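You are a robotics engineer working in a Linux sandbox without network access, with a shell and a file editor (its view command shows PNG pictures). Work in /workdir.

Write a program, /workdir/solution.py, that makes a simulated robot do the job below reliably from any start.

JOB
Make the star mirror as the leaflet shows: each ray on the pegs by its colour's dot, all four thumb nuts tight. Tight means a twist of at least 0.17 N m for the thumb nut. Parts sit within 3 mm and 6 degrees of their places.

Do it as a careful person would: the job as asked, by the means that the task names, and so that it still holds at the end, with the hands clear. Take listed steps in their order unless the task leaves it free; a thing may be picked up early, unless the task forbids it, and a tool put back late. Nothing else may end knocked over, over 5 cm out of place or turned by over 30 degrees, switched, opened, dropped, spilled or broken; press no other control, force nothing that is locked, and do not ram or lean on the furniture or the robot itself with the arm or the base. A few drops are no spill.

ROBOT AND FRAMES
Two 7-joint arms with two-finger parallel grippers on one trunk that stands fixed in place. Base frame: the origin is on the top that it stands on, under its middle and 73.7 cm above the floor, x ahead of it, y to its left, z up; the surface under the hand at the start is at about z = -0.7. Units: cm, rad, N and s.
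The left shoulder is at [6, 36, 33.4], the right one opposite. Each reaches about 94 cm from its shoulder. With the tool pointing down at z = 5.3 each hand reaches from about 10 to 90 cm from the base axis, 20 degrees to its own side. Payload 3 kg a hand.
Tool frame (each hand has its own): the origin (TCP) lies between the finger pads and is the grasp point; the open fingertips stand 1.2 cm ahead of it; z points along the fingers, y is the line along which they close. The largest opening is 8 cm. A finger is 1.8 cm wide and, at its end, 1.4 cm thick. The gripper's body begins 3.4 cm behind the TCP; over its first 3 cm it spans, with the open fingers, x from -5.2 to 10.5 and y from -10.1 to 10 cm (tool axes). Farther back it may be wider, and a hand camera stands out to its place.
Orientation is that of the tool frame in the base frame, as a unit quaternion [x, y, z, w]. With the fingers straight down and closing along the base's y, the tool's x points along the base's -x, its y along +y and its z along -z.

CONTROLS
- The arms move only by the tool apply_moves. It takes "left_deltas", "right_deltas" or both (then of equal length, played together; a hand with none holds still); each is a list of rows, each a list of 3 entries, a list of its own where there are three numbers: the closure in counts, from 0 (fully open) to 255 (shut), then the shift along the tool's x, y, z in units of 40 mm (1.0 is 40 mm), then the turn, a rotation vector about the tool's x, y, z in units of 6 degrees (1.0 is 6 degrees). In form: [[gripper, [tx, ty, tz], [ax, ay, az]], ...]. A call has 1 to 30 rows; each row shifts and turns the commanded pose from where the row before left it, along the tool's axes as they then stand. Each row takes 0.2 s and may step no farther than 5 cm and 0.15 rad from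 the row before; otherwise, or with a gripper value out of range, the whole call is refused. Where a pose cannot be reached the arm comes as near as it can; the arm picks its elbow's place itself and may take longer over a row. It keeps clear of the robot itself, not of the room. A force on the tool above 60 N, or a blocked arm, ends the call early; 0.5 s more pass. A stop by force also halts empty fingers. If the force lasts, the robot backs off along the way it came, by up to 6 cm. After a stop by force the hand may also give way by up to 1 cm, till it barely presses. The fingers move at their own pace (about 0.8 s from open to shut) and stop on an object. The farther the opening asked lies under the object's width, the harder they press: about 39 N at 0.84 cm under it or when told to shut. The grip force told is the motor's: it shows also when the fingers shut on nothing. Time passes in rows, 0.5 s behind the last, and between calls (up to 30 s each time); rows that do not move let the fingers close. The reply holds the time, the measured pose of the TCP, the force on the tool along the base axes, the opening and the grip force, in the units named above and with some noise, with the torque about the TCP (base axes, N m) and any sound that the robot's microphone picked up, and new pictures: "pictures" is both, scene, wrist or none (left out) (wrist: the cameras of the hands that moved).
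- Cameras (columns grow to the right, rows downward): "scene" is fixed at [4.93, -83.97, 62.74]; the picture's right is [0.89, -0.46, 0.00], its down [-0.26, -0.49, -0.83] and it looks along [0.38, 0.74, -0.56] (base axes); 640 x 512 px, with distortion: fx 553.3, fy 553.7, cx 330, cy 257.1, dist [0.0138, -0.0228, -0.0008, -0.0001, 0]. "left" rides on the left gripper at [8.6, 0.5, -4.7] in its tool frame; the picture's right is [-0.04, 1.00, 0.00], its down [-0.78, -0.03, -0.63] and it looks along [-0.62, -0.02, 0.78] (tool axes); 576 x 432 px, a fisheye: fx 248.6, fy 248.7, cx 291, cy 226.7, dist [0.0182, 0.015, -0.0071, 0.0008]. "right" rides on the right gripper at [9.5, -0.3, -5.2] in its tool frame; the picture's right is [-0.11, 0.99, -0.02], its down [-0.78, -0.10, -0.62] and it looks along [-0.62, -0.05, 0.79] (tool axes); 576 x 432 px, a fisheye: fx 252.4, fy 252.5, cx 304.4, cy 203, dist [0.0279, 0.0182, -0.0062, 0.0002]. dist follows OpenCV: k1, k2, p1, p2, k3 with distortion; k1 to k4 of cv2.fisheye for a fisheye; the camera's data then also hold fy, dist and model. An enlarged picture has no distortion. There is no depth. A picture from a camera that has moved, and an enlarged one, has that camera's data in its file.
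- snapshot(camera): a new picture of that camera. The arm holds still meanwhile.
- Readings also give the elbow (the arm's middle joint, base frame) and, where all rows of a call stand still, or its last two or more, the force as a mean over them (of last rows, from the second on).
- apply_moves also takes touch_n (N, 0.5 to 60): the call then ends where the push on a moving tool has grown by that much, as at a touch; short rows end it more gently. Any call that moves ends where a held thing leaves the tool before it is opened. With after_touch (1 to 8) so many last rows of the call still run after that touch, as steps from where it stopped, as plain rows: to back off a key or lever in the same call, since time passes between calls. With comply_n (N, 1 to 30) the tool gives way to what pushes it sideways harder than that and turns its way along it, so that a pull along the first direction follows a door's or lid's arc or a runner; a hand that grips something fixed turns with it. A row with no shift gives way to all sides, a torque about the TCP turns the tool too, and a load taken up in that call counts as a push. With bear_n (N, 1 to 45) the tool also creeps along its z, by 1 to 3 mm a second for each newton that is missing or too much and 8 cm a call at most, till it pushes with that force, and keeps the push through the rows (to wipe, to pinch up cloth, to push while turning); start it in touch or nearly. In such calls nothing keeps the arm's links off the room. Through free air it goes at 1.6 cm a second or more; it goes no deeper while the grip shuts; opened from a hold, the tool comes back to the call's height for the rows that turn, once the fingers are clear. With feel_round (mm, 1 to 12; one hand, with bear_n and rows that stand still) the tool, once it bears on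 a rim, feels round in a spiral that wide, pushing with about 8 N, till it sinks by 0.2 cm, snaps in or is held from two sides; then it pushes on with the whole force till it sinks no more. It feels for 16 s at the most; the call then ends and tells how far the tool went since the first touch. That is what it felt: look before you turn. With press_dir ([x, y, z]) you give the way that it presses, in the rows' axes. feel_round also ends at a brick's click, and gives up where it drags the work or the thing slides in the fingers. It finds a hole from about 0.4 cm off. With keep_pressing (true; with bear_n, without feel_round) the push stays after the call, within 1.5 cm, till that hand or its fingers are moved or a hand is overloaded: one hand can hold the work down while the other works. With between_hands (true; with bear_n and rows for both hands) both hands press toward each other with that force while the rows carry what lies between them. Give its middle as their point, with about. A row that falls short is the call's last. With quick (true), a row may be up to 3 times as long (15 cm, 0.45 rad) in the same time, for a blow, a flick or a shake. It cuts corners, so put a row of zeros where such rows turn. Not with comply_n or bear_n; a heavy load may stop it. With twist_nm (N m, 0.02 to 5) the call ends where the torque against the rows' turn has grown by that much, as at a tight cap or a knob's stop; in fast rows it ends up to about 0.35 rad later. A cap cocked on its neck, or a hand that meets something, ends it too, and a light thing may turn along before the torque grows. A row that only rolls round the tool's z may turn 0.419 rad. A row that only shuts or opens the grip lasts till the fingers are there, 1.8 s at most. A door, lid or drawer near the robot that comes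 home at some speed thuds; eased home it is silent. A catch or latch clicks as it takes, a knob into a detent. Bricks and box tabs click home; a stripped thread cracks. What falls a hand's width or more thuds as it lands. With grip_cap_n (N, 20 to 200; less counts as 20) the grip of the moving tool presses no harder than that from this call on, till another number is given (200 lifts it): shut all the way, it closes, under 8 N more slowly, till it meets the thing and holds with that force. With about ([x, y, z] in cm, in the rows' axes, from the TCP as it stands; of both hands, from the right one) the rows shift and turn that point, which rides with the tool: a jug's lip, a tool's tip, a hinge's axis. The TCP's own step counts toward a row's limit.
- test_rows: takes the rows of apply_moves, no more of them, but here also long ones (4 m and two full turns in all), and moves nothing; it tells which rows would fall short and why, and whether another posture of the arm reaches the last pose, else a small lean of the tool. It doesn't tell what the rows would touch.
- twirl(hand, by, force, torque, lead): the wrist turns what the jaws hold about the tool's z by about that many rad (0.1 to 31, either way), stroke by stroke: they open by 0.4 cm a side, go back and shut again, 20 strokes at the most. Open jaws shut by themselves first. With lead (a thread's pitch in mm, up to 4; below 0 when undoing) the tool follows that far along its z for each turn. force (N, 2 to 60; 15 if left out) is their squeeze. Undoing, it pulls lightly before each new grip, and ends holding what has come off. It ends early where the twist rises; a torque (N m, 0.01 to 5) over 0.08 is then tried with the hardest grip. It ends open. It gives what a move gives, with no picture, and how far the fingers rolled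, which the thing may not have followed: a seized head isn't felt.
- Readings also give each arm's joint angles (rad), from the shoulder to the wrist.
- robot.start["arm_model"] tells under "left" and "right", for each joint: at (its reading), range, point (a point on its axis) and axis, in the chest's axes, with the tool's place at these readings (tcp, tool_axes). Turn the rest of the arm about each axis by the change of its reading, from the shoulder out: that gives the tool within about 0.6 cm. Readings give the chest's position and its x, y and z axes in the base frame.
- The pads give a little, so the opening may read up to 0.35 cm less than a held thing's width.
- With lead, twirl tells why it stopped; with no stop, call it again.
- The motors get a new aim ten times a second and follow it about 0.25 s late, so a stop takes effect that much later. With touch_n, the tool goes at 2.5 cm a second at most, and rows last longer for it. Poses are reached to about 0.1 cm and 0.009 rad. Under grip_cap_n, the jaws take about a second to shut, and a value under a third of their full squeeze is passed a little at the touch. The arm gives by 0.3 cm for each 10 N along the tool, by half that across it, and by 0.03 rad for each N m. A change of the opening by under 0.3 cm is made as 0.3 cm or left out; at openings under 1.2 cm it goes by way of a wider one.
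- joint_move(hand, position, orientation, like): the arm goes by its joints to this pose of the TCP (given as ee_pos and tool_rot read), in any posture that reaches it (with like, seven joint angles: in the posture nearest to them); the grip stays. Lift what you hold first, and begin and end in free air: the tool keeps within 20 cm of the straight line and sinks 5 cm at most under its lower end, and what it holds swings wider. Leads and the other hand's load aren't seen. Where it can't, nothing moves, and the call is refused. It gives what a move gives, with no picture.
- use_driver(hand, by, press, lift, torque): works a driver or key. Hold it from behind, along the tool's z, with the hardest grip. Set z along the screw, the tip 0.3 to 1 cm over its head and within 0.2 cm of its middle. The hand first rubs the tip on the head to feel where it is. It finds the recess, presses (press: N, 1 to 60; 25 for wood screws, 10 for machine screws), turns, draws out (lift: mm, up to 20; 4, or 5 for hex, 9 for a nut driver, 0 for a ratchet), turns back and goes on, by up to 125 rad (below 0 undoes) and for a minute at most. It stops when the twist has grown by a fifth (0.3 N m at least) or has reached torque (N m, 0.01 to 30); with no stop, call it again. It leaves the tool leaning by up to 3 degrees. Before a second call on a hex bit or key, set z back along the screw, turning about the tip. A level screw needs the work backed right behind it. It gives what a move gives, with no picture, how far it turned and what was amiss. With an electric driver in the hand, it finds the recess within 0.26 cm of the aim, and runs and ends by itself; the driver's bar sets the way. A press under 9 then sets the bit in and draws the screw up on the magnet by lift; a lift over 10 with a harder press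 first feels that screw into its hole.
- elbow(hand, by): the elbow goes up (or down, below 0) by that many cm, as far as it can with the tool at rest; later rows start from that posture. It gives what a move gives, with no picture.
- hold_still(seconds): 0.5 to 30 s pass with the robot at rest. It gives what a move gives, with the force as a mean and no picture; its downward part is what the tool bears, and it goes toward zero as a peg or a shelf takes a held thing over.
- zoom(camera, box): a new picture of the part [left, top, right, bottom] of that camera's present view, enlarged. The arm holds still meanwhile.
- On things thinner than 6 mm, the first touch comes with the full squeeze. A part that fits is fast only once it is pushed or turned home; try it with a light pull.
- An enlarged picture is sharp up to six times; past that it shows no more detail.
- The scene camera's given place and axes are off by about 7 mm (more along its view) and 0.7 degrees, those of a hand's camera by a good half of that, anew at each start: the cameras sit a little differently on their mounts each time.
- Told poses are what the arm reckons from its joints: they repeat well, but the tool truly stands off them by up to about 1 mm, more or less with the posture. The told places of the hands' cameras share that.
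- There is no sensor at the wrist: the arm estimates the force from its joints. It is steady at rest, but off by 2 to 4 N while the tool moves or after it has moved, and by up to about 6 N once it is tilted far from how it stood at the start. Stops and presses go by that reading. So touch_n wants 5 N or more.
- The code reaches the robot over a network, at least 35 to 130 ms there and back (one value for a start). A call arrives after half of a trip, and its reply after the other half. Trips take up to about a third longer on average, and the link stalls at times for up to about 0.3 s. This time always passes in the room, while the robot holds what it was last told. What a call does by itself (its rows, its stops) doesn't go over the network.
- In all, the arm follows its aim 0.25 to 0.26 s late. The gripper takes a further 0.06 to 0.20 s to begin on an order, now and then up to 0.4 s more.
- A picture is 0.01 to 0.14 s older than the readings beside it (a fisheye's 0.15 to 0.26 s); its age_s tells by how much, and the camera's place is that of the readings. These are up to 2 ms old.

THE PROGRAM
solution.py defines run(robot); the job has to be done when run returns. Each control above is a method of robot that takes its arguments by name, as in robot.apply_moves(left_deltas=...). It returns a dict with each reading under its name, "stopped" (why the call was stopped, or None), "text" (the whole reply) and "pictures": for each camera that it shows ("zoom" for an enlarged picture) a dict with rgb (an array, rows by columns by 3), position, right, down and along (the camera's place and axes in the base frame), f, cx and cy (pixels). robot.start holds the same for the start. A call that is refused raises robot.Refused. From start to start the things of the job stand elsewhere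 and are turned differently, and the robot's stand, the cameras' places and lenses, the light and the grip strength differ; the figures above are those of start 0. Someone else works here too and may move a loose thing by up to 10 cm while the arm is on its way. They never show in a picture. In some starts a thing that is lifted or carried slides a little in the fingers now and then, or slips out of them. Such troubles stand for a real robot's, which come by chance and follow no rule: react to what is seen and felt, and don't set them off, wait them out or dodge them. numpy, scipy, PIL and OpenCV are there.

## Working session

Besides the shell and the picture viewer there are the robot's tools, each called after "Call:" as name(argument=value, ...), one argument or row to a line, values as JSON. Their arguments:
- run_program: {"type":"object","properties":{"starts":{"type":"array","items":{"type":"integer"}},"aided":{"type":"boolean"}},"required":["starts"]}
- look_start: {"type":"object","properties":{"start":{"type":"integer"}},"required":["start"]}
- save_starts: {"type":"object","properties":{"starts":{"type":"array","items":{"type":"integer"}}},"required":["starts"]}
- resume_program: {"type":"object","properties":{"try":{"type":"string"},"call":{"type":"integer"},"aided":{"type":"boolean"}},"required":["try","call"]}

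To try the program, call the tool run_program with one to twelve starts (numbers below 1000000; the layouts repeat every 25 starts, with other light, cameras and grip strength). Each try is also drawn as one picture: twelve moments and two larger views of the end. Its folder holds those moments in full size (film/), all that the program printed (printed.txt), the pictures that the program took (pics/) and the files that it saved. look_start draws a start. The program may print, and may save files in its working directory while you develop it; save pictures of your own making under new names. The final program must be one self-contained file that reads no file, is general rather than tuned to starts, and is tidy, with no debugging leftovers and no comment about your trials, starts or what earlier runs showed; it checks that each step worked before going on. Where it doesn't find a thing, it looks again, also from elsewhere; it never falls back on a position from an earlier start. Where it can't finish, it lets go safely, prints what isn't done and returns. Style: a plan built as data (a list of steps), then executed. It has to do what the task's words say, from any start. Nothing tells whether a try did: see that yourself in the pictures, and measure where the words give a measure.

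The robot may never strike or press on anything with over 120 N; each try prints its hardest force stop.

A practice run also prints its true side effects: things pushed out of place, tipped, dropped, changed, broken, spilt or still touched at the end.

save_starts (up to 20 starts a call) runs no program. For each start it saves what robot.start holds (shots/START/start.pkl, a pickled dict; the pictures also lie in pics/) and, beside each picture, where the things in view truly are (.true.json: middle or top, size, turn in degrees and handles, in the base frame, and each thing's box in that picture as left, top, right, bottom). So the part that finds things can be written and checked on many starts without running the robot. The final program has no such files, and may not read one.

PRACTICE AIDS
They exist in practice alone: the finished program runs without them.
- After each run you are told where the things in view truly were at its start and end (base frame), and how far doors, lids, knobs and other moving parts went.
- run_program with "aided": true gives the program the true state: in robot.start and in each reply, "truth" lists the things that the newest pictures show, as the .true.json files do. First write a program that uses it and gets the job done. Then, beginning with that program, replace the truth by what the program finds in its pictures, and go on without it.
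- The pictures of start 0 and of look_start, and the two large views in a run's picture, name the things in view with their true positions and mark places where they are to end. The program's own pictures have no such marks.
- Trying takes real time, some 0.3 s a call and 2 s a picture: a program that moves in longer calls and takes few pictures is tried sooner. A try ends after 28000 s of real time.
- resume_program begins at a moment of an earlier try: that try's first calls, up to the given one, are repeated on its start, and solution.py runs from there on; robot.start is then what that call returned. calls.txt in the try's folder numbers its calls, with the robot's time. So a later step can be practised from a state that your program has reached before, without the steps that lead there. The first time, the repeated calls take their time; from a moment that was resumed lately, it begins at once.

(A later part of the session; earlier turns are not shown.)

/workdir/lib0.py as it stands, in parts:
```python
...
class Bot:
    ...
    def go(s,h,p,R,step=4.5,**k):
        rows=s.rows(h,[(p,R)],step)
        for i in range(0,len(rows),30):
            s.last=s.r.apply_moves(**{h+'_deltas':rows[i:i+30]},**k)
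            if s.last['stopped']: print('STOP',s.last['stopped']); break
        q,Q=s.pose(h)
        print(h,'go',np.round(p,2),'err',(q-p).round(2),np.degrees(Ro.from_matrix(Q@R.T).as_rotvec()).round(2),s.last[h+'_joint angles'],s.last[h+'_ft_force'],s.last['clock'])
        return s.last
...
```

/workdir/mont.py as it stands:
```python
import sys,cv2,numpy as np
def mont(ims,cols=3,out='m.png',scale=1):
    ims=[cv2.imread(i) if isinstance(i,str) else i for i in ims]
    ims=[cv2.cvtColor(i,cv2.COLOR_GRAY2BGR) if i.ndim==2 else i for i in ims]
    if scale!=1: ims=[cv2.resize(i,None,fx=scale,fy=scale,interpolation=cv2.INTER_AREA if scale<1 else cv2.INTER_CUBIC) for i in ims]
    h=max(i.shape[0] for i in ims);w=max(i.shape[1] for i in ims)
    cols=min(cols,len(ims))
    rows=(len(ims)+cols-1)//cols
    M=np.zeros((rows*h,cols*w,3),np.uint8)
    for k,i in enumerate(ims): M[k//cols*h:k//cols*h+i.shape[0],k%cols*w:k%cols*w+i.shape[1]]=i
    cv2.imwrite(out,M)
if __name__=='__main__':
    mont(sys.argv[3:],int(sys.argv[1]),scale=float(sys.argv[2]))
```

View /workdir/m.png

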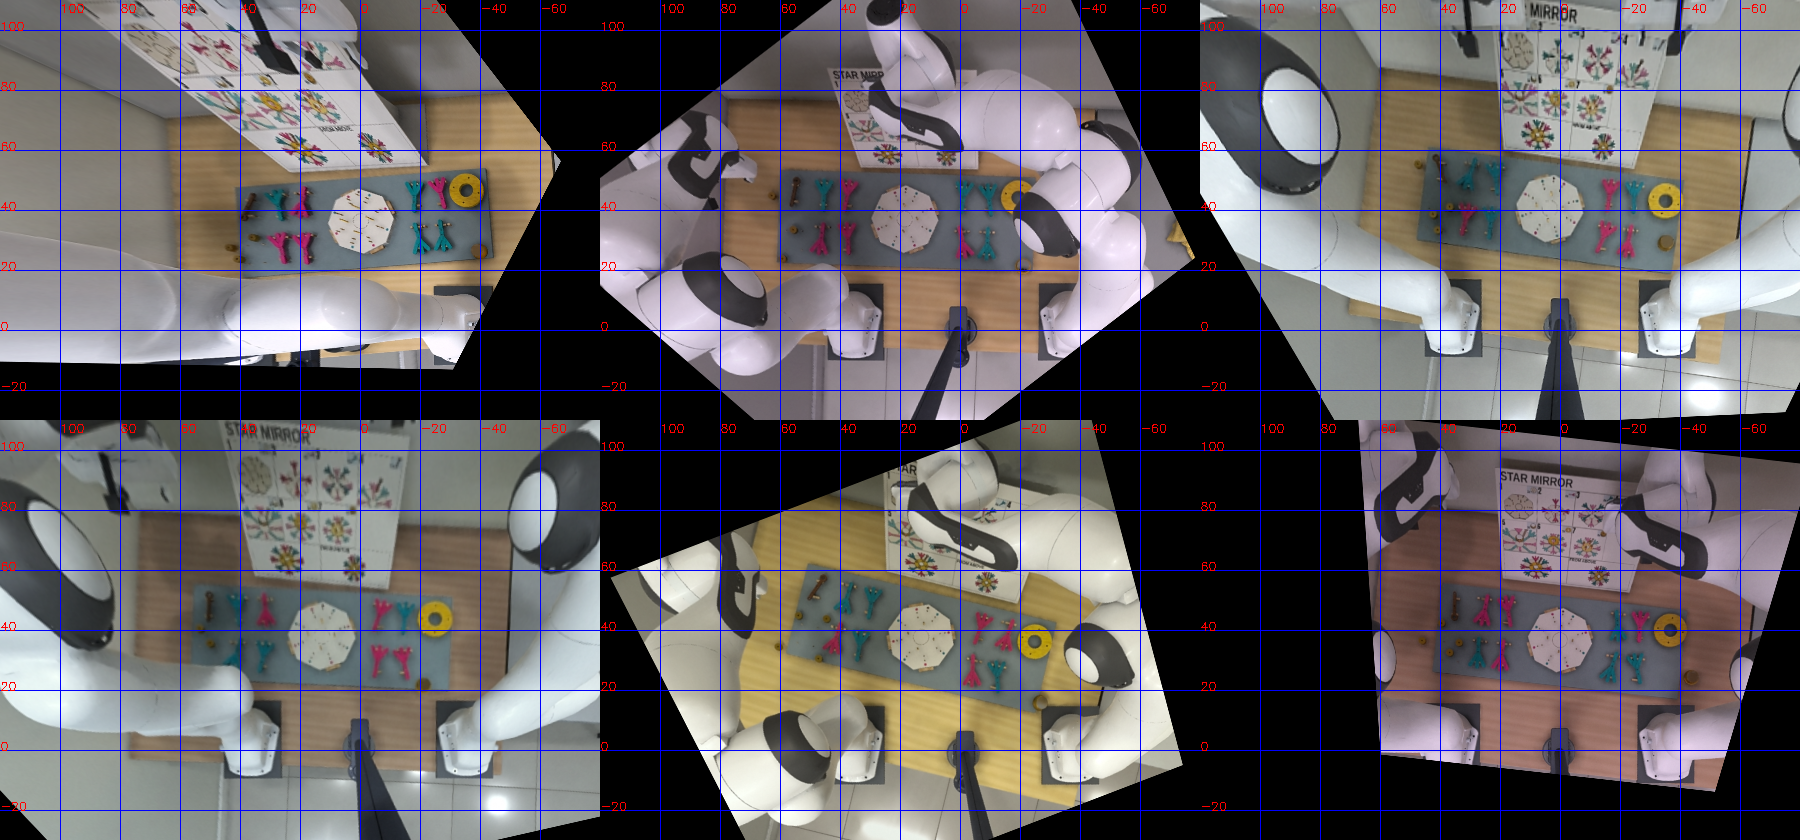

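```bash
mkdir -p /workdir/src; cd /workdir; cat > src/a_head.py <<'E'
"""Assembles the star mirror: rays, hanger strap, mirror, clamp ring and four thumb nuts.

Lengths are in cm and angles in rad. A pose is a 4 x 4 matrix in the base frame.
"""
import itertools
from dataclasses import dataclass, field

import cv2
import numpy as np
from scipy import ndimage
from scipy.optimize import least_squares
from scipy.spatial.transform import Rotation

HANDS = ("left", "right")
UP = np.array([0.0, 0.0, 1.0])
DEG = np.pi / 180


class Trouble(Exception):
    """A step did not work out as planned."""


# ---------------------------------------------------------------- poses

def spin(axis, angle):
    """Rotation matrices about a coordinate axis (0, 1, 2), for one angle or many."""
    angle = np.asarray(angle, float)
    i, j = (axis + 1) % 3, (axis + 2) % 3
    out = np.zeros(angle.shape + (3, 3))
    out[..., axis, axis] = 1
    out[..., i, i] = out[..., j, j] = np.cos(angle)
    out[..., j, i] = np.sin(angle)
    out[..., i, j] = -out[..., j, i]
    return out


def pose(place=(0, 0, 0), axes=np.eye(3)):
    out = np.eye(4)
    out[:3, :3], out[:3, 3] = axes, place
    return out


def flat(place, yaw=0.0):
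    return pose(place, spin(2, yaw))


def inverse(frame):
    return pose(-frame[:3, :3].T @ frame[:3, 3], frame[:3, :3].T)


def apply(frame, points):
    return np.asarray(points, float) @ frame[:3, :3].T + frame[:3, 3]


def shifted(frame, by):
    return pose(frame[:3, 3] + by, frame[:3, :3])


def nudge(six):
    """The pose made of a shift and a rotation vector."""
    return pose(six[:3], Rotation.from_rotvec(six[3:6]).as_matrix())


def gap(a, b):
    """The shift and rotation vector, in the axes of a, that take a to b."""
    step = inverse(a) @ b
    return np.r_[step[:3, 3], Rotation.from_matrix(step[:3, :3]).as_rotvec()]


def yaw_of(frame):
    return np.arctan2(frame[1, 0], frame[0, 0])


def tilt_of(frame):
    return np.arccos(np.clip(frame[2, 2], -1, 1))


def wrap(angle, period=2 * np.pi):
    return (angle + period / 2) % period - period / 2


def norm(vectors):
    return np.linalg.norm(vectors, axis=-1)


def unit(vectors):
    return vectors / (norm(vectors)[..., None] + 1e-12)


def polar(radius, angle, z=0.0):
    radius, angle, z = np.broadcast_arrays(radius, angle, z)
    return np.stack([radius * np.cos(angle), radius * np.sin(angle), z], -1)


def pointing_down(place, yaw=0.0, lean=0.0):
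    """A tool pose. At yaw 0 the camera is on the robot's side; a lean over 0 raises the camera."""
    return pose(place, spin(2, yaw) @ spin(1, np.pi + lean))


E
cat > src/b_kin.py <<'E'
# ---------------------------------------------------------------- the arms' geometry

# Balls that cover an arm: link (7 is the tool), place in that link's frame, radius.
BALLS = np.array(
    [(0, 0, y, 0, 6.0) for y in (-7, 0, 7)]
    + [(0, 0, y, -8, 6.0) for y in (-4, 4)]
    + [(1, 0, y, z, 6.0) for y, z in ((-4, 8), (4, 8), (0, 15), (0, 22))]
    + [(3, 0, y, 0, 5.8) for y in (-5.5, 5.5)]
    + [(3, -8.25, 0, z, 5.8) for z in (6, 13, 19)]
    + [(4, 0, y, z, r) for s in (-1, 1) for y, z, r in ((7 * s, -13, 3.5), (9 * s, -7, 3.5), (7 * s, 0, 5.2))]
    + [(5, 0, 0, 0, 5.0)]
    + [(5, -8.8, 0, z, 4.7) for z in (-3.5, 2, 7)]
    + [(7, 0, y, z, 3.0) for y in (-7.6, -3.8, 0, 3.8, 7.6) for z in (-6.0, -9.0)]
    + [(7, -2.7, 0, -6, 2.6), (7, 5, 0, -7.5, 2.0), (7, 9.3, 0, -5.5, 2.4)]
    + [(7, 0, y, -1.5, 1.5) for y in (-2.5, 2.5)])
LINK, RADIUS = BALLS[:, 0].astype(int), BALLS[:, 4]


class Arm:
    """Kinematics of one arm; the left one's joints count mirrored."""

    def __init__(self, model, chest):
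        point, axis = np.array(model["point"]), np.array(model["axis"])
        self.shoulder = point[0] + chest
        self.sign = np.where(np.arange(7) % 2, 1, np.sign(axis[0, 2]))
        self.low, self.high = np.array(model["range"]).T
        crank = norm(point[3] - point[2])
        self.upper = np.array([crank, 0, norm(point[2] - point[1])])
        self.fore = np.array([-crank, 0, abs((point[4] - point[3]) @ axis[4])])
        hand = np.array(model["tcp"]) - point[5]
        self.hand = np.array([-norm(np.cross(hand, axis[6])), 0, abs(hand @ axis[6])])

    def links(self, joints):
        """Axes and origins of the seven links and the tool, for rows of joint angles."""
        joints = np.atleast_2d(joints) * self.sign
        axes, origin, out = np.eye(3), np.tile(self.shoulder, (len(joints), 1)), []
        for k in range(7):
            if k in (3, 4):
                origin = origin + axes @ (self.upper if k == 3 else self.fore)
            axes = axes @ spin(1 if k % 2 else 2, joints[:, k])
            out.append((axes, origin))
        out.append((axes, origin + out[5][0] @ self.hand))
        return np.stack([a for a, _ in out], 1), np.stack([o for _, o in out], 1)

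    def tool(self, joints):
        axes, origins = self.links(joints)
        return pose(origins[0, 7], axes[0, 7])

    def balls(self, joints):
        axes, origins = self.links(joints)
        return np.einsum("nbij,bj->nbi", axes[:, LINK], BALLS[:, 1:4]) + origins[:, LINK]

    def slack(self, joints):
        """How far each joint is from the nearer end of its range."""
        return np.minimum(joints - self.low, self.high - joints)

    def postures(self, tool, step=0.04):
        """The joint angles that reach a tool pose, sampled along the last joint."""
        q7 = np.arange(self.low[6], self.high[6], step) * self.sign[6]
        axes6 = tool[:3, :3] @ spin(2, -q7)
        back = self.shoulder - tool[:3, 3] + axes6 @ self.hand
        a, b = norm(self.upper), norm(self.fore)
        bend = (norm(back) ** 2 - a * a - b * b) / (2 * a * b)
        q4 = np.arccos(np.clip(bend, -1, 1)) + np.arcsin(self.upper[0] / a) - np.arcsin(self.fore[0] / b)
        v = -(spin(1, -q4) @ self.upper + self.fore)
        u = np.einsum("nij,ni->nj", axes6, back)
        sine = -u[:, 1] / v[:, 0]
        real = (np.abs(bend) < 1) & (np.abs(sine) < 1)
        q7, q4, axes6, u, v, sine = (x[real] for x in (q7, q4, axes6, u, v, sine))
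        found = []
        for q5 in (np.arcsin(sine), wrap(np.pi - np.arcsin(sine))):
            q6 = np.arctan2(v[:, 0] * np.cos(q5), v[:, 2]) - np.arctan2(u[:, 0], u[:, 2])
            q6 = wrap(q6 - 1) + 1
            m = axes6 @ spin(1, -q6) @ spin(2, -q5) @ spin(1, -q4)
            for s in (1, -1):
                q1 = np.arctan2(s * m[:, 1, 2], s * m[:, 0, 2])
                q3 = np.arctan2(s * m[:, 2, 1], -s * m[:, 2, 0])
                q2 = s * np.arccos(np.clip(m[:, 2, 2], -1, 1))
                found.append(np.stack([q1, q2, q3, q4, q5, q6, q7], 1) * self.sign)
        found = np.concatenate(found)
        return found[self.slack(found).min(1) > 0]

    def follow(self, joints, places, axes):
        """Moves each posture as little as possible onto a tool pose; also tells which got there."""
        joints = np.array(np.atleast_2d(joints), float)
        for _ in range(7):
            link_axes, origins = self.links(joints)
            turn = Rotation.from_matrix(axes @ link_axes[:, 7].transpose(0, 2, 1)).as_rotvec()
            miss = np.c_[(places - origins[:, 7]) / 40, turn]
            about = link_axes[:, np.arange(7), :, [2, 1, 2, 1, 2, 1, 2]].transpose(1, 0, 2) * self.sign[:, None]
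            rates = np.concatenate([np.cross(about, origins[:, 7:] - origins[:, :7]) / 40, about], 2)
            square = rates.transpose(0, 2, 1) @ rates + 1e-4 * np.eye(6)
            step = (rates @ np.linalg.solve(square, miss[..., None]))[..., 0]
            joints += step / np.maximum(1, np.abs(step).max(1, keepdims=True) / 0.4)
        return joints, norm(miss) < 2e-3


E
cat src/a_head.py src/b_kin.py > k.py; python3 - <<'E'
import pickle,time
from k import *
d=pickle.load(open('shots/10/start.pkl','rb'))
for h in HANDS:
    a=Arm(d['arm_model'][h],np.array(d['chest position']))
    print(a.upper,a.fore,a.hand,a.tool(d[h+'_joint angles']).round(3),d[h+'_ee_pos'])
    T=pointing_down((25,36 if h=='left' else -36,1),3.0,0.2); t=time.time(); Q=a.postures(T); print(len(Q),time.time()-t,max(np.abs(gap(T,a.tool(q))).max() for q in Q))
    Q2,ok=a.follow(Q,T[:3,3]+[0,0,5],T[:3,:3]); print(ok.mean(),time.time()-t)
E
cat k.py lib0.py > solution.py; cat >> solution.py <<'E'
def selfclear(a,Q):
    B=a.balls(Q); m=LINK>=4
    col=np.hypot(B[:,m,0]-a.shoulder[0],B[:,m,1]-a.shoulder[1]); col=np.hypot(col,np.maximum(0,B[:,m,2]-33))-RADIUS[m]-7
    d=norm(B[:,m,None]-B[:,None,LINK<=1])-RADIUS[m][:,None]-RADIUS[LINK<=1]
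    return np.c_[col.min(1),d.min((1,2))]
def jm(b,h,a,q):
    T=a.tool(q); t0=b.last['clock']
    try:
        b.last=b.r.joint_move(hand=h,position=T[:3,3].tolist(),orientation=Ro.from_matrix(T[:3,:3]).as_quat().tolist(),like=list(map(float,q)))
    except b.r.Refused as e:
        print('REFUSED',e,q.round(2),selfclear(a,q)); return False
    print('jm',q.round(2),'dq',(np.array(b.last[h+'_joint angles'])-q).round(3),gap(T,pose(*b.pose(h))).round(3),b.last['stopped'],round(b.last['clock']-t0,1),selfclear(a,q).round(1)); return True
def main(robot):
    b=Bot(robot); h='left'; a=Arm(robot.start['arm_model'][h],np.array(robot.start['chest position']))
    for yaw in (180,135,90,45,0,-45,-90,-135):
        T=pointing_down((30,36,8),yaw*DEG); Q=a.postures(T); c=selfclear(a,Q).min(1)
        cost=-np.minimum(c,6)-10*np.minimum(a.slack(Q).min(1),.2)+np.abs(Q[:,[0,2]]).sum(1)*.5
        q=Q[np.argmin(cost)]; print('YAW',yaw)
        if not jm(b,h,a,q): continue
        if yaw==180: print(b.last['text'])
        for x in range(29,14,-1):
            rows=b.rows(h,[((x,36,8),T[:3,:3])],step=100)
            r=robot.test_rows(left_deltas=rows)
            q=a.follow(q,np.array([x,36,8.]),T[:3,:3])[0][0]
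            if 'short' in r['text']: print(x,q.round(2),selfclear(a,q).round(1),r['text']); break
            if x==29: print({k:v for k,v in r.items()})
        x+=1; q=np.array(b.last[h+'_joint angles'])
        for xx in range(29,x-1,-1): q=a.follow(q,np.array([xx,36,8.]),T[:3,:3])[0][0]
        print('pred',q.round(2)); b.go(h,(x,36,8),T[:3,:3],step=2); print(selfclear(a,np.array(b.last[h+'_joint angles']))); robot.snapshot(camera='scene')
        b.go(h,(30,36,8),T[:3,:3],step=2)
E
```

```text
[ 8.24784214  0.         31.59895251] [-8.24784214  0.         38.402375  ] [-8.80191927  0.         20.697555  ] [[-1.0000e+00 -0.0000e+00 -1.0000e-03  3.4847e+01]
 [-0.0000e+00  1.0000e+00  0.0000e+00  4.7776e+01]
 [ 1.0000e-03  0.0000e+00 -1.0000e+00  3.0142e+01]
 [ 0.0000e+00  0.0000e+00  0.0000e+00  1.0000e+00]] [34.89, 47.79, 30.18]
100 0.0006136894226074219 2.842170943040401e-14
0.86 0.015410184860229492
[ 8.25048483  0.         31.60626204] [-8.25048483  0.         38.397651  ] [-8.79911963  0.         20.69752   ] [[-1.0000e+00 -2.0000e-03 -1.0000e-03  5.5020e+01]
 [-2.0000e-03  1.0000e+00 -1.0000e-03  4.8210e+00]
 [ 1.0000e-03 -1.0000e-03 -1.0000e+00  3.2076e+01]
 [ 0.0000e+00  0.0000e+00  0.0000e+00  1.0000e+00]] [55.1, 4.76, 32.11]
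100 0.00042176246643066406 2.842170943040401e-14
0.86 0.014460563659667969
```

Call:
run_program(
  starts=[7],
)

```text
start 7: the program ran to its end; ended at 70 s after 85 calls; force stops 0; side effects: none; picture: runs/006_start7/film.png
truly, at the start (base frame, cm): forked ray middle [29.5, -0.8, 1.0], turned 180.0 degrees; forked ray middle [21.6, 43.3, 1.0], turned 10.0 degrees; forked ray middle [43.5, 1.8, 1.0], turned -160.0 degrees; forked ray middle [44.6, -6.2, 1.0], turned -158.0 degrees; forked ray middle [37.4, 37.2, 1.0], turned -166.0 degrees; forked ray middle [36.2, 45.6, 1.0], turned -169.0 degrees; forked ray middle [30.6, -8.5, 1.0], turned 10.0 degrees; forked ray middle [23.3, 34.9, 1.0], turned -153.0 degrees; hanger strap middle [34.5, 54.4, 1.0], turned 114.0 degrees; round mirror middle [26.9, -19.3, 0.8], turned -141.0 degrees; clamp ring middle [46.8, -15.4, 1.1], turned 97.0 degrees; thumb nut middle [14.4, 49.0, 0.7], turned -154.0 degrees; thumb nut middle [17.8, 60.2, -0.1], turned 175.0 degrees; thumb nut middle [24.4, 54.7, 0.7], turned -136.0 degrees; thumb nut middle [31.0, 58.7, 0.7], turned 18.0 degrees; leaflet middle [60.3, 23.2, 12.7], turned -80.0 degrees
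truly, at the end (base frame, cm): forked ray middle [29.5, -0.8, 1.0], turned 180.0 degrees; forked ray middle [21.6, 43.3, 1.0], turned 10.0 degrees; forked ray middle [43.5, 1.8, 1.0], turned -160.0 degrees; forked ray middle [44.6, -6.2, 1.0], turned -158.0 degrees; forked ray middle [37.4, 37.2, 1.0], turned -166.0 degrees; forked ray middle [36.2, 45.6, 1.0], turned -169.0 degrees; forked ray middle [30.6, -8.5, 1.0], turned 10.0 degrees; forked ray middle [23.3, 34.9, 1.0], turned -153.0 degrees; hanger strap middle [34.5, 54.4, 1.0], turned 114.0 degrees; round mirror middle [26.9, -19.3, 0.8], turned -141.0 degrees; clamp ring middle [46.8, -15.4, 1.1], turned 97.0 degrees; thumb nut middle [14.4, 49.0, 0.7], turned -154.0 degrees; thumb nut middle [17.8, 60.2, -0.1], turned 175.0 degrees; thumb nut middle [24.4, 54.7, 0.7], turned -136.0 degrees; thumb nut middle [31.0, 58.7, 0.7], turned 18.0 degrees; eight-sided backboard middle [33.1, 18.3, 1.5], turned -80.0 degrees
```

```bash
cd /workdir; d=$(ls -d runs/*|tail -1); cat $d/log.txt
```

```text
YAW 180
jm [ 0.6   0.21 -0.75  2.71 -2.65 -0.31 -0.61] dq [-0.013 -0.003  0.017 -0.    -0.009  0.003  0.015] [-0.01   0.03   0.02  -0.     0.002 -0.   ] None 4.4 [[11.7 10.2]]
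clock: 4.4
left_ee_pos: [29.99, 35.97, 7.98]
left_tool_rot: [1.0, 0.0, 0.001, 0.0]
left_ft_force: [0.4, 0.0, -0.4]
left_moment: [0.16, 0.05, 0.0]
left_width: 7.99
left_grip_force: 0.1
left_joint angles: [0.59, 0.211, -0.735, 2.705, -2.66, -0.311, -0.593]
left_elbow: [19.6, 33.6, 62.98]
right_ee_pos: [50.46, -13.51, 32.74]
right_tool_rot: [0.0, 1.0, 0.0, 0.0]
right_ft_force: [0.0, -0.1, 0.2]
right_moment: [0.02, -0.01, 0.03]
right_width: 7.99
right_grip_force: 0.1
right_joint angles: [0.384, -0.141, 0.082, 2.244, 0.014, 1.038, 0.457]
right_elbow: [9.18, -34.01, 65.81]
chest position: [0.01, 0.0, 33.38]
chest axes: [[1.0, 0.0, 0.0], [0.0, 1.0, 0.0], [0.0, 0.0, 1.0]]
{'stopped': None, 'text': 'every row is in reach', 'every row is in reach': '', 'pictures': {}}
22 [ 0.85  0.04 -0.94  2.92 -2.96 -0.2  -0.26] [[3.7 1. ]] left hand would fall short: row 1 (row 1: the arm would meet the robot's body; short by 0.8 cm and 0.0 rad; no clear posture reaches the last pose from here; it does with the tool turned by [0.262, 0.0, 0.0] rad about the base axes)
pred [ 0.78  0.07 -0.89  2.9  -2.9  -0.21 -0.35]
left go [23 36  8] err [ 0.   -0.04  0.04] [0.   0.11 0.23] [0.798, 0.068, -0.915, 2.896, -2.88, -0.213, -0.368] [0.6, 0.9, -0.3] 6.9
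[[4.70352179 2.33397755]]
left go [30 36  8] err [ 0.    0.07 -0.07] [ 0.11  0.11 -0.46] [0.599, 0.218, -0.752, 2.705, -2.644, -0.312, -0.627] [-1.6, 0.3, -0.3] 8.4
YAW 135
jm [-0.61  0.22  0.76  2.71  2.64 -0.31 -0.17] dq [-0.042  0.005  0.056  0.007 -0.039 -0.004  0.049] [-0.007  0.064 -0.05   0.002 -0.001  0.002] None 7.9 [[9.4 9.5]]
{'stopped': None, 'text': 'every row is in reach', 'every row is in reach': '', 'pictures': {}}
22 [-0.87  0.04  0.96  2.92  2.96 -0.2  -0.52] [[1.9 0.9]] left hand would fall short: row 1 (row 1: the arm would meet the robot's body; short by 1.2 cm and 0.0 rad; no clear posture reaches the last pose from here; it does with the tool turned by [0.0, 0.262, 0.0] rad about the base axes)
pred [-0.88  0.07  1.01  2.9   2.85 -0.21 -0.37]
left go [23 36  8] err [ 0.32 -0.01 -0.01] [ 0.17 -0.19 -0.13] [-0.843, 0.077, 0.988, 2.894, 2.822, -0.213, -0.333] [-1.0, 1.2, -1.0] 18.9
[[3.09493504 2.25017358]]
left go [30 36  8] err [-0.06  0.07 -0.11] [-0.27  0.24  0.44] [-0.668, 0.23, 0.824, 2.712, 2.597, -0.319, -0.113] [-0.5, 0.4, -1.0] 20.5
YAW 90
jm [ 0.59  0.21 -0.74  2.7  -2.66 -0.31 -2.17] dq [ 0.025  0.007 -0.037  0.005  0.039 -0.005 -0.045] [ 0.02   0.05   0.01  -0.004  0.004 -0.001] None 8.0 [[6.4 7.8]]
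{'stopped': None, 'text': 'every row is in reach', 'every row is in reach': '', 'pictures': {}}
25 [ 0.7   0.11 -0.84  2.84 -2.79 -0.24 -2.05] [[1.4 3.5]] left hand would fall short: row 1 (row 1: the arm would meet the robot's body; short by 1.2 cm and 0.0 rad; no clear posture reaches the last pose from here; it does with the tool turned by [0.0, 0.262, 0.0] rad about the base axes)
pred [ 0.71  0.13 -0.86  2.82 -2.72 -0.25 -2.13]
left go [26 36  8] err [ 0.27  0.01 -0.03] [ 0.16 -0.16  0.08] [0.703, 0.14, -0.852, 2.815, -2.726, -0.251, -2.117] [-0.2, 0.1, -0.6] 30.2
[[2.63656004 4.49681769]]
left go [30 36  8] err [ 0.05 -0.01  0.03] [ 0.24 -0.08  0.  ] [0.635, 0.218, -0.78, 2.705, -2.644, -0.314, -2.18] [-0.5, 0.8, -1.6] 31.4
YAW 45
jm [ 0.61  0.21 -0.76  2.71 -2.65 -0.31 -2.97] dq [-0.11  -0.013  0.133 -0.013 -0.085  0.005  0.102] [ 0.    -0.014 -0.01   0.003  0.003 -0.   ] None 1.8 [[9.2 9.5]]
{'stopped': None, 'text': 'every row is in reach', 'every row is in reach': '', 'pictures': {}}
22 [ 0.86  0.04 -0.95  2.92 -2.96 -0.2  -2.62] [[1.9 1. ]] left hand would fall short: row 1 (row 1: the arm would meet the robot's body; short by 0.9 cm and 0.0 rad; no clear posture reaches the last pose from here; it does with the tool turned by [-0.192, 0.192, 0.0] rad about the base axes)
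pred [ 0.65  0.06 -0.74  2.89 -2.95 -0.21 -2.63]
left go [23 36  8] err [0.02 0.06 0.  ] [ 0.19 -0.17  0.18] [0.846, 0.068, -0.963, 2.897, -2.878, -0.209, -2.726] [0.1, -0.3, 0.0] 35.5
[[2.82968607 2.00592523]]
left go [30 36  8] err [-0.01 -0.11 -0.1 ] [-0.03  0.36 -0.33] [0.611, 0.225, -0.759, 2.704, -2.63, -0.319, -2.99] [-0.9, -0.5, -1.1] 37.2
YAW 0
jm [-0.61  0.21  0.76  2.71  2.65 -0.31 -2.53] dq [-0.071  0.012  0.089  0.01  -0.068 -0.005  0.083] [-0.02  -0.04   0.01   0.002 -0.002 -0.002] None 7.8 [[5.3 9.1]]
{'stopped': None, 'text': 'every row is in reach', 'every row is in reach': '', 'pictures': {}}
26 [-0.69  0.13  0.84  2.82  2.74 -0.25 -2.61] [[1.3 5.8]] left hand would fall short: row 1 (row 1: the arm would meet the robot's body; short by 1.1 cm and 0.0 rad; no clear posture reaches the last pose from here; it does with the tool turned by [-0.192, 0.192, 0.0] rad about the base axes)
pred [-0.74  0.16  0.91  2.8   2.64 -0.27 -2.49]
left go [27 36  8] err [ 0.19  0.   -0.02] [ 0.   -0.23  0.  ] [-0.735, 0.164, 0.909, 2.8, 2.635, -0.271, -2.485] [0.1, 0.7, -0.5] 46.5
[[2.43544523 6.55318946]]
left go [30 36  8] err [ 0.    0.09 -0.04] [0.   0.46 0.  ] [-0.691, 0.237, 0.859, 2.712, 2.562, -0.332, -2.431] [-0.7, -0.3, -1.5] 47.7
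YAW -45
jm [-0.6   0.21  0.74  2.7   2.66 -0.31 -3.33] dq [-0.051  0.012  0.069  0.008 -0.061 -0.006  0.073] [-0.014 -0.042  0.05   0.001  0.002  0.003] None 1.9 [[9.2 9.5]]
{'stopped': None, 'text': 'every row is in reach', 'every row is in reach': '', 'pictures': {}}
22 [-0.84  0.04  0.93  2.92  2.97 -0.2  -3.68] [[1.9 1.1]] left hand would fall short: row 1 (row 1: the arm would meet the robot's body; short by 1.0 cm and 0.0 rad; no clear posture reaches the last pose from here; it does with the tool turned by [0.0, 0.262, 0.0] rad about the base axes)
pred [-0.87  0.07  1.01  2.9   2.85 -0.21 -3.51]
left go [23 36  8] err [ 0.06  0.06 -0.03] [ 0.11 -0.04 -0.03] [-0.867, 0.077, 1.012, 2.901, 2.817, -0.211, -3.468] [0.1, -0.4, 0.1] 52.0
[[2.83703095 1.93435375]]
left go [30 36  8] err [-0.06 -0.02  0.06] [-0.26 -0.02 -0.03] [-0.813, 0.251, 1.007, 2.738, 2.463, -0.335, -3.096] [-1.0, -0.9, -0.4] 53.5
YAW -90
jm [ 0.61  0.22 -0.76  2.71 -2.64 -0.31  0.95] dq [ 0.009  0.002 -0.011  0.     0.008  0.002 -0.008] [-0.01   0.03   0.01  -0.001  0.001 -0.003] None 7.7 [[6.4 7.7]]
{'stopped': None, 'text': 'every row is in reach', 'every row is in reach': '', 'pictures': {}}
26 [ 0.69  0.13 -0.84  2.82 -2.74 -0.25  1.03] [[2.4 4.3]] left hand would fall short: row 1 (row 1: the arm would meet the robot's body; short by 0.5 cm and 0.0 rad; no clear posture reaches the last pose from here; it does with the tool turned by [0.0, 0.262, 0.0] rad about the base axes)
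pred [ 0.68  0.15 -0.83  2.79 -2.7  -0.27  0.99]
left go [27 36  8] err [-0.03 -0.04  0.  ] [ 0.   -0.16  0.16] [0.677, 0.15, -0.833, 2.798, -2.697, -0.262, 0.993] [0.8, 0.9, -0.5] 62.7
[[3.33749531 5.08856815]]
left go [30 36  8] err [-0.02  0.05  0.  ] [ 0.16 -0.   -0.4 ] [0.628, 0.22, -0.784, 2.707, -2.63, -0.316, 0.932] [-0.1, 0.8, -1.2] 63.9
YAW -135
jm [ 0.59  0.21 -0.74  2.7  -2.66 -0.31  0.19] dq [-0.051 -0.004  0.069 -0.009 -0.054  0.002  0.068] [-0.035 -0.035 -0.01   0.004 -0.     0.003] None 1.9 [[9.4 9.5]]
{'stopped': None, 'text': 'every row is in reach', 'every row is in reach': '', 'pictures': {}}
22 [ 0.83  0.04 -0.91  2.92 -2.97 -0.2   0.54] [[1.9 1.2]] left hand would fall short: row 1 (row 1: the arm would meet the robot's body; short by 0.6 cm and 0.0 rad; no clear posture reaches the last pose from here; it does with the tool turned by [0.192, 0.192, 0.0] rad about the base axes)
pred [ 0.7   0.06 -0.79  2.89 -2.93 -0.21  0.49]
left go [23 36  8] err [ 0.05 -0.03 -0.1 ] [-0.23 -0.34  0.03] [0.747, 0.066, -0.88, 2.901, -2.861, -0.202, 0.38] [-0.6, 0.7, -1.5] 68.2
[[2.78133592 2.51047226]]
left go [30 36  8] err [-0.01  0.    0.01] [-0.09  0.21 -0.08] [0.599, 0.216, -0.75, 2.704, -2.649, -0.318, 0.175] [-0.4, 1.0, -1.2] 69.8
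```

```bash
cd /workdir; sed -n '/^def selfclear/,/^def main/p' solution.py | head -n -1 > lib1.py; cat k.py lib0.py lib1.py > solution.py; cat >> solution.py <<'E'
def main(robot):
    b=Bot(robot); h='right'; a=Arm(robot.start['arm_model'][h],np.array(robot.start['chest position']))
    robot.zoom(camera='scene',box=[215,0,335,100]); robot.zoom(camera='scene',box=[350,0,570,130])
    T=pointing_down((33.1,18.3,7),0); Q=a.postures(T); q=Q[np.argmin(np.abs(Q[:,[2,4]]).sum(1))]
    jm(b,h,a,q)
    def mv(rows,**k):
        b.last=robot.apply_moves(right_deltas=rows,**k); e=gap(T,pose(*b.pose(h))); print(np.round(np.array(rows[0][1])*4*len(rows),3),'->',e[:3].round(2),(e[3:]/DEG).round(2),b.last['right_ft_force'],b.last['right_width'],b.last['stopped'],b.last['clock']); return e
    Z=[0,0,0]
    for i in range(3): e=mv([[0,Z,Z]])
    print('closed loop')
    for i in range(4): e=mv([[0,list(-e[:3]/4),list(-e[3:]/DEG/6)]])
    print('small steps')
    for i in range(5): mv([[0,[.02/4,0,0],Z]])
    for i in range(5): mv([[0,[-.02/4,0,0],Z]])
    print('back and forth')
    for i in range(3):
        mv([[0,[0,0,-.25],Z]]*4); e=mv([[0,[0,0,.25],Z]]*4)
        for i in range(2): e=mv([[0,list(-e[:3]/4),list(-e[3:]/DEG/6)]])
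    for g in (100,200,255): 
        mv([[g,Z,Z]]); robot.snapshot(camera='right'); robot.zoom(camera='right',box=[200,230,380,410])
    robot.zoom(camera='scene',box=[150,170,350,350])
    print('touch')
    mv([[255,[0,0,.25],Z]]*4)
    mv([[255,[0,0,.025],Z]]*20,touch_n=6); print(b.last['text'][:300])
    robot.zoom(camera='scene',box=[200,250,300,350]);robot.zoom(camera='right',box=[240,250,340,350])
    for i in range(3): mv([[255,[0,0,.025],Z]])
    for i in range(8): mv([[255,[0,0,-.025],Z]])
    mv([[255,[0,0,-.25],Z]]*4)
E
```

```text
(no output)
```

Call:
run_program(
  starts=[7],
)

```text
start 7: the program ran to its end; ended at 49 s after 58 calls; force stops 0; side effects: none; picture: runs/007_start7/film.png
truly, at the start (base frame, cm): forked ray middle [29.5, -0.8, 1.0], turned 180.0 degrees; forked ray middle [21.6, 43.3, 1.0], turned 10.0 degrees; forked ray middle [43.5, 1.8, 1.0], turned -160.0 degrees; forked ray middle [44.6, -6.2, 1.0], turned -158.0 degrees; forked ray middle [37.4, 37.2, 1.0], turned -166.0 degrees; forked ray middle [36.2, 45.6, 1.0], turned -169.0 degrees; forked ray middle [30.6, -8.5, 1.0], turned 10.0 degrees; forked ray middle [23.3, 34.9, 1.0], turned -153.0 degrees; hanger strap middle [34.5, 54.4, 1.0], turned 114.0 degrees; round mirror middle [26.9, -19.3, 0.8], turned -141.0 degrees; clamp ring middle [46.8, -15.4, 1.1], turned 97.0 degrees; thumb nut middle [14.4, 49.0, 0.7], turned -154.0 degrees; thumb nut middle [17.8, 60.2, -0.1], turned 175.0 degrees; thumb nut middle [24.4, 54.7, 0.7], turned -136.0 degrees; thumb nut middle [31.0, 58.7, 0.7], turned 18.0 degrees; leaflet middle [60.3, 23.2, 12.7], turned -80.0 degrees
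truly, at the end (base frame, cm): forked ray middle [29.5, -0.8, 1.0], turned 180.0 degrees; forked ray middle [21.6, 43.3, 1.0], turned 10.0 degrees; forked ray middle [43.5, 1.8, 1.0], turned -160.0 degrees; forked ray middle [44.6, -6.2, 1.0], turned -158.0 degrees; forked ray middle [37.4, 37.2, 1.0], turned -166.0 degrees; forked ray middle [36.2, 45.6, 1.0], turned -169.0 degrees; forked ray middle [30.6, -8.5, 1.0], turned 10.0 degrees; forked ray middle [23.3, 34.9, 1.0], turned -153.0 degrees; hanger strap middle [34.5, 54.4, 1.0], turned 114.0 degrees; round mirror middle [26.9, -19.3, 0.8], turned -141.0 degrees; clamp ring middle [46.8, -15.4, 1.1], turned 97.0 degrees; thumb nut middle [14.4, 49.0, 0.7], turned -154.0 degrees; thumb nut middle [17.8, 60.2, -0.1], turned 175.0 degrees; thumb nut middle [24.4, 54.7, 0.7], turned -136.0 degrees; thumb nut middle [31.0, 58.7, 0.7], turned 18.0 degrees; eight-sided backboard middle [33.1, 18.3, 1.5], turned -80.0 degrees
```

```bash
cd /workdir; d=$(ls -d runs/*|tail -1); cat $d/log.txt; python3 mont.py 4 0.75 $(ls $d/pics/*zoom.png)
```

```text
jm [ 1.1   0.57  0.01  1.99 -0.01  0.57  1.11] dq [-0.013  0.002  0.011 -0.003 -0.004  0.004  0.005] [-0.04   0.     0.06   0.002  0.006  0.004] None 2.2 [[35.2 26.6]]
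[0 0 0] -> [-0.01 -0.03 -0.03] [-0.11  0.34  0.23] [0.2, 0.4, -1.0] 7.99 None 3.0
[0 0 0] -> [-0.01 -0.03 -0.04] [-0.11  0.34  0.23] [0.2, 0.4, -1.1] 7.99 None 3.9
[0 0 0] -> [-0.01 -0.03 -0.04] [-0.11  0.34  0.23] [0.2, 0.4, -1.0] 7.99 None 4.7
closed loop
[0.01 0.03 0.04] -> [-0.03 -0.03  0.06] [ 0.11 -0.23 -0.34] [0.9, 0.5, -0.6] 7.99 None 5.5
[ 0.03  0.03 -0.06] -> [ 0.05  0.1  -0.04] [ 0.11 -0.23  0.34] [0.5, 0.1, -1.0] 7.99 None 6.3
[-0.05 -0.1   0.04] -> [ 0.   -0.03 -0.03] [-0.11  0.34 -0.34] [-0.2, 0.0, -0.6] 7.99 None 7.2
[-0.    0.03  0.03] -> [-0.03 -0.03  0.08] [ 0.11 -0.23  0.34] [-0.1, 0.4, -0.2] 7.99 None 8.0
small steps
[0.02 0.   0.  ] -> [-0.03 -0.02  0.08] [ 0.11 -0.23  0.34] [-0.1, 0.4, -0.2] 7.99 None 8.8
[0.02 0.   0.  ] -> [-0.02 -0.02  0.08] [ 0.11 -0.23  0.34] [0.0, 0.4, -0.2] 7.99 None 9.7
[0.02 0.   0.  ] -> [0.09 0.   0.09] [ 0.11 -0.23  0.34] [0.4, 0.4, 0.4] 7.99 None 10.5
[0.02 0.   0.  ] -> [0.08 0.   0.08] [ 0.11 -0.23  0.34] [0.5, 0.4, 0.4] 7.99 None 11.3
[0.02 0.   0.  ] -> [0.08 0.   0.08] [ 0.11 -0.23  0.34] [0.5, 0.4, 0.3] 7.99 None 12.1
[-0.02  0.    0.  ] -> [0.08 0.   0.08] [ 0.11 -0.23  0.34] [0.4, 0.4, 0.4] 7.99 None 12.9
[-0.02  0.    0.  ] -> [0.08 0.   0.08] [ 0.11 -0.23  0.34] [0.4, 0.4, 0.3] 7.99 None 13.8
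[-0.02  0.    0.  ] -> [0.08 0.   0.08] [ 0.11 -0.23  0.34] [0.5, 0.3, 0.4] 7.99 None 14.6
[-0.02  0.    0.  ] -> [-0.03 -0.04  0.08] [ 0.11 -0.23  0.34] [-0.1, 0.0, -0.2] 7.99 None 15.4
[-0.02  0.    0.  ] -> [-0.01 -0.04  0.09] [ 0.11 -0.23  0.34] [0.0, 0.0, -0.2] 7.99 None 16.2
back and forth
[ 0.  0. -4.] -> [ 0.   -0.08 -3.99] [ 0.11 -0.23  0.34] [0.1, 0.4, -1.0] 7.99 None 17.7
[0. 0. 4.] -> [-0.03 -0.02  0.08] [ 0.11 -0.23  0.34] [0.3, 0.0, 0.9] 7.99 None 19.1
[ 0.03  0.02 -0.08] -> [ 0.   -0.05 -0.03] [ 0.11 -0.23 -0.34] [0.0, -0.2, 0.5] 7.99 None 19.9
[-0.    0.05  0.03] -> [ 0.06  0.11 -0.04] [-0.11  0.34  0.34] [0.1, -0.3, 0.2] 7.99 None 20.7
[ 0.  0. -4.] -> [ 0.02  0.03 -4.01] [-0.11  0.34  0.23] [0.3, -0.8, -1.4] 7.99 None 22.1
[0. 0. 4.] -> [0.01 0.09 0.  ] [-0.11  0.34  0.23] [0.4, 0.9, 0.7] 7.99 None 23.6
[-0.01 -0.09 -0.  ] -> [ 0.04 -0.06  0.01] [ 0.11 -0.23 -0.34] [0.8, 1.3, 0.6] 7.99 None 24.4
[-0.04  0.06 -0.01] -> [-0.06  0.06  0.  ] [-0.11  0.34  0.23] [0.4, 1.3, 0.0] 7.99 None 25.2
[ 0.  0. -4.] -> [-0.04 -0.01 -4.04] [-0.11  0.34  0.23] [0.4, -0.3, -1.6] 7.99 None 26.7
[0. 0. 4.] -> [-0.04  0.06  0.02] [0.   0.34 0.23] [0.8, 0.7, 0.7] 7.99 None 28.1
[ 0.04 -0.06 -0.02] -> [-0.02 -0.05  0.01] [-0.34 -0.34  0.23] [0.9, 1.3, 0.3] 7.99 None 28.9
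[ 0.02  0.05 -0.01] -> [-0.01 -0.03  0.  ] [ 0.11 -0.23 -0.34] [0.4, 1.0, 0.2] 7.99 None 29.7
[0 0 0] -> [ 0.06  0.04 -0.04] [-0.11  0.34 -0.34] [0.8, 0.1, -0.2] 4.9 None 31.0
[0 0 0] -> [ 0.06  0.05 -0.04] [-0.11  0.34 -0.34] [0.7, 0.2, -0.1] 1.69 None 32.4
[0 0 0] -> [ 0.06  0.05 -0.04] [-0.11  0.34 -0.34] [0.8, 0.2, -0.2] 0.0 None 33.7
touch
[0. 0. 4.] -> [0.07 0.02 3.94] [-0.    0.34 -0.34] [0.1, 0.6, 0.1] 0.0 None 35.5
[0. 0. 2.] -> [0.07 0.03 4.84] [-0.    0.34 -0.34] [1.6, 0.1, 1.5] 0.0 stopped in row 12 (right hand): the force on the tool changed by as much as was asked; the commanded pose now lies on the row's line, as far along as the tool got 38.7
clock: 38.7
left_ee_pos: [44.01, 38.87, 33.98]
left_tool_rot: [0.001, 1.0, 0.0, 0.001]
left_ft_force: [-0.2, 0.4, -0.3]
left_moment: [-0.04, -0.02, 0.06]
left_width: 7.99
left_grip_force: 0.1
left_joint angles: [-0.091, -0.524, 0.014, 2.569, 0.009, 1.094, -0.084]
left_elbow: [-2.6, 35.1, 64.9]
right
[0.  0.  0.1] -> [0.06 0.05 4.85] [-0.11  0.23 -0.34] [1.1, -0.6, 4.0] 0.0 None 39.8
[0.  0.  0.1] -> [0.06 0.05 4.85] [-0.    0.23 -0.34] [0.4, -1.9, 6.5] 0.0 None 40.6
[0.  0.  0.1] -> [0.07 0.05 4.85] [-0.    0.23 -0.34] [-0.3, -3.1, 8.9] 0.0 None 41.4
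[ 0.   0.  -0.1] -> [0.06 0.05 4.85] [-0.    0.23 -0.34] [0.2, -2.0, 6.7] 0.0 None 42.2
[ 0.   0.  -0.1] -> [0.06 0.05 4.85] [-0.    0.23 -0.34] [0.9, -1.0, 4.5] 0.0 None 43.1
[ 0.   0.  -0.1] -> [0.07 0.04 4.84] [-0.    0.34 -0.34] [1.5, 0.0, 1.3] 0.0 None 43.9
[ 0.   0.  -0.1] -> [0.07 0.05 4.74] [-0.11  0.34 -0.34] [1.2, 0.1, 1.1] 0.0 None 44.7
[ 0.   0.  -0.1] -> [0.07 0.05 4.65] [-0.11  0.34 -0.34] [1.1, 0.0, 0.7] 0.0 None 45.5
[ 0.   0.  -0.1] -> [0.07 0.05 4.53] [-0.11  0.34 -0.34] [0.9, -0.6, 0.7] 0.0 None 46.4
[ 0.   0.  -0.1] -> [0.08 0.06 4.44] [-0.11  0.34 -0.34] [0.8, 0.0, 1.1] 0.0 None 47.2
[ 0.   0.  -0.1] -> [0.07 0.04 4.36] [-0.11  0.34 -0.34] [0.9, 0.6, 0.6] 0.0 None 48.0
[ 0.  0. -4.] -> [ 0.08 -0.03  0.34] [-0.11  0.34 -0.34] [-0.6, -0.2, -0.3] 0.0 None 49.4
```

View /workdir/m.png

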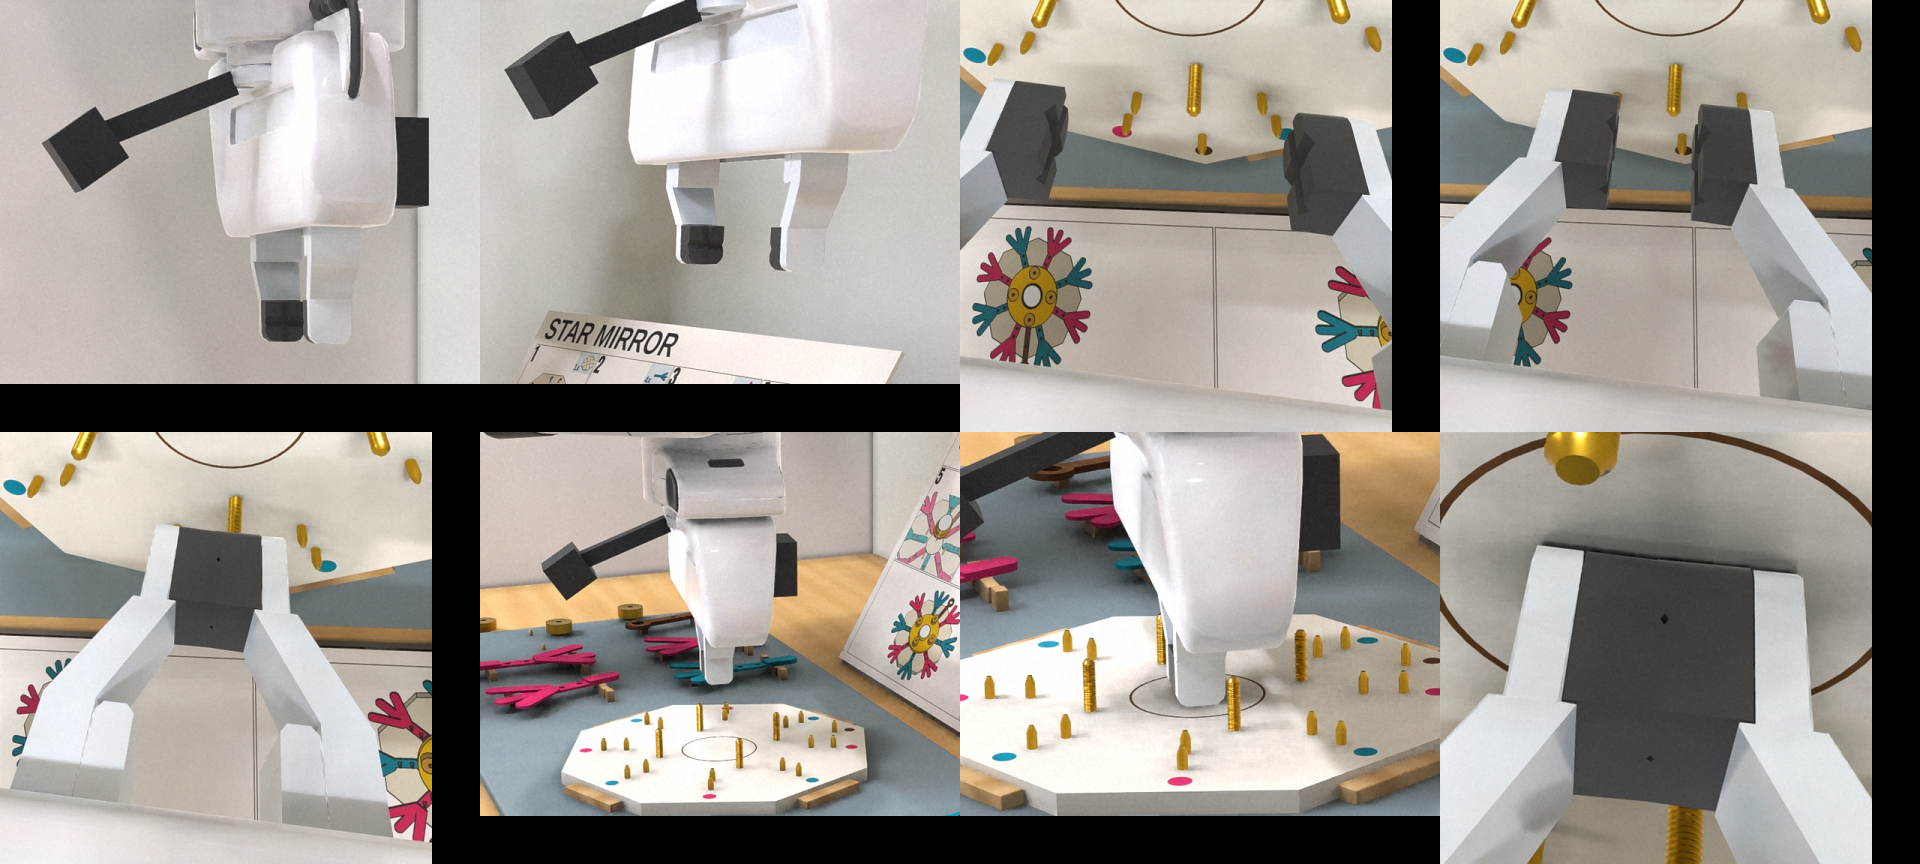

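```bash
cd /workdir; cat k.py lib0.py lib1.py > solution.py; cat >> solution.py <<'E'
def main(robot):
    b=Bot(robot); h='right'; a=Arm(robot.start['arm_model'][h],np.array(robot.start['chest position']))
    T=pointing_down((33.1,18.3,7),0.6); Q=a.postures(T); q=Q[np.argmin(np.abs(Q[:,[2,4]]).sum(1))]
    jm(b,h,a,q); cmd=[T]
    def mv(ways,**k):
        rows=[]
        for W in ways:
            e=gap(cmd[0],W); cmd[0]=W; rows.append([0,list(e[:3]/4),list(e[3:]/DEG/6)])
        b.last=robot.apply_moves(right_deltas=rows,**k); M=pose(*b.pose(h)); e=gap(cmd[0],M); print((M[:3,3]-cmd[0][:3,3]).round(2),(T[:3,:3]@e[3:]/DEG).round(2),end=' | '); return e
    rng=np.random.default_rng(0)
    for d,r in ((.25,.025),(.5,.05),(.5,0)):
        print('detour',d,r)
        for i in range(6):
            G=T@nudge(np.r_[rng.uniform(-.1,.1,3),rng.uniform(-.01,.01,3)*(r>0)])
            D=pose(G[:3,3]+d,Rotation.from_rotvec([r,r,r]).as_matrix()@G[:3,:3])
            mv([D,G]); mv([shifted(G,-UP*k*.2) for k in range(1,6)]); mv([G]); print()
E
```

```text
(no output)
```

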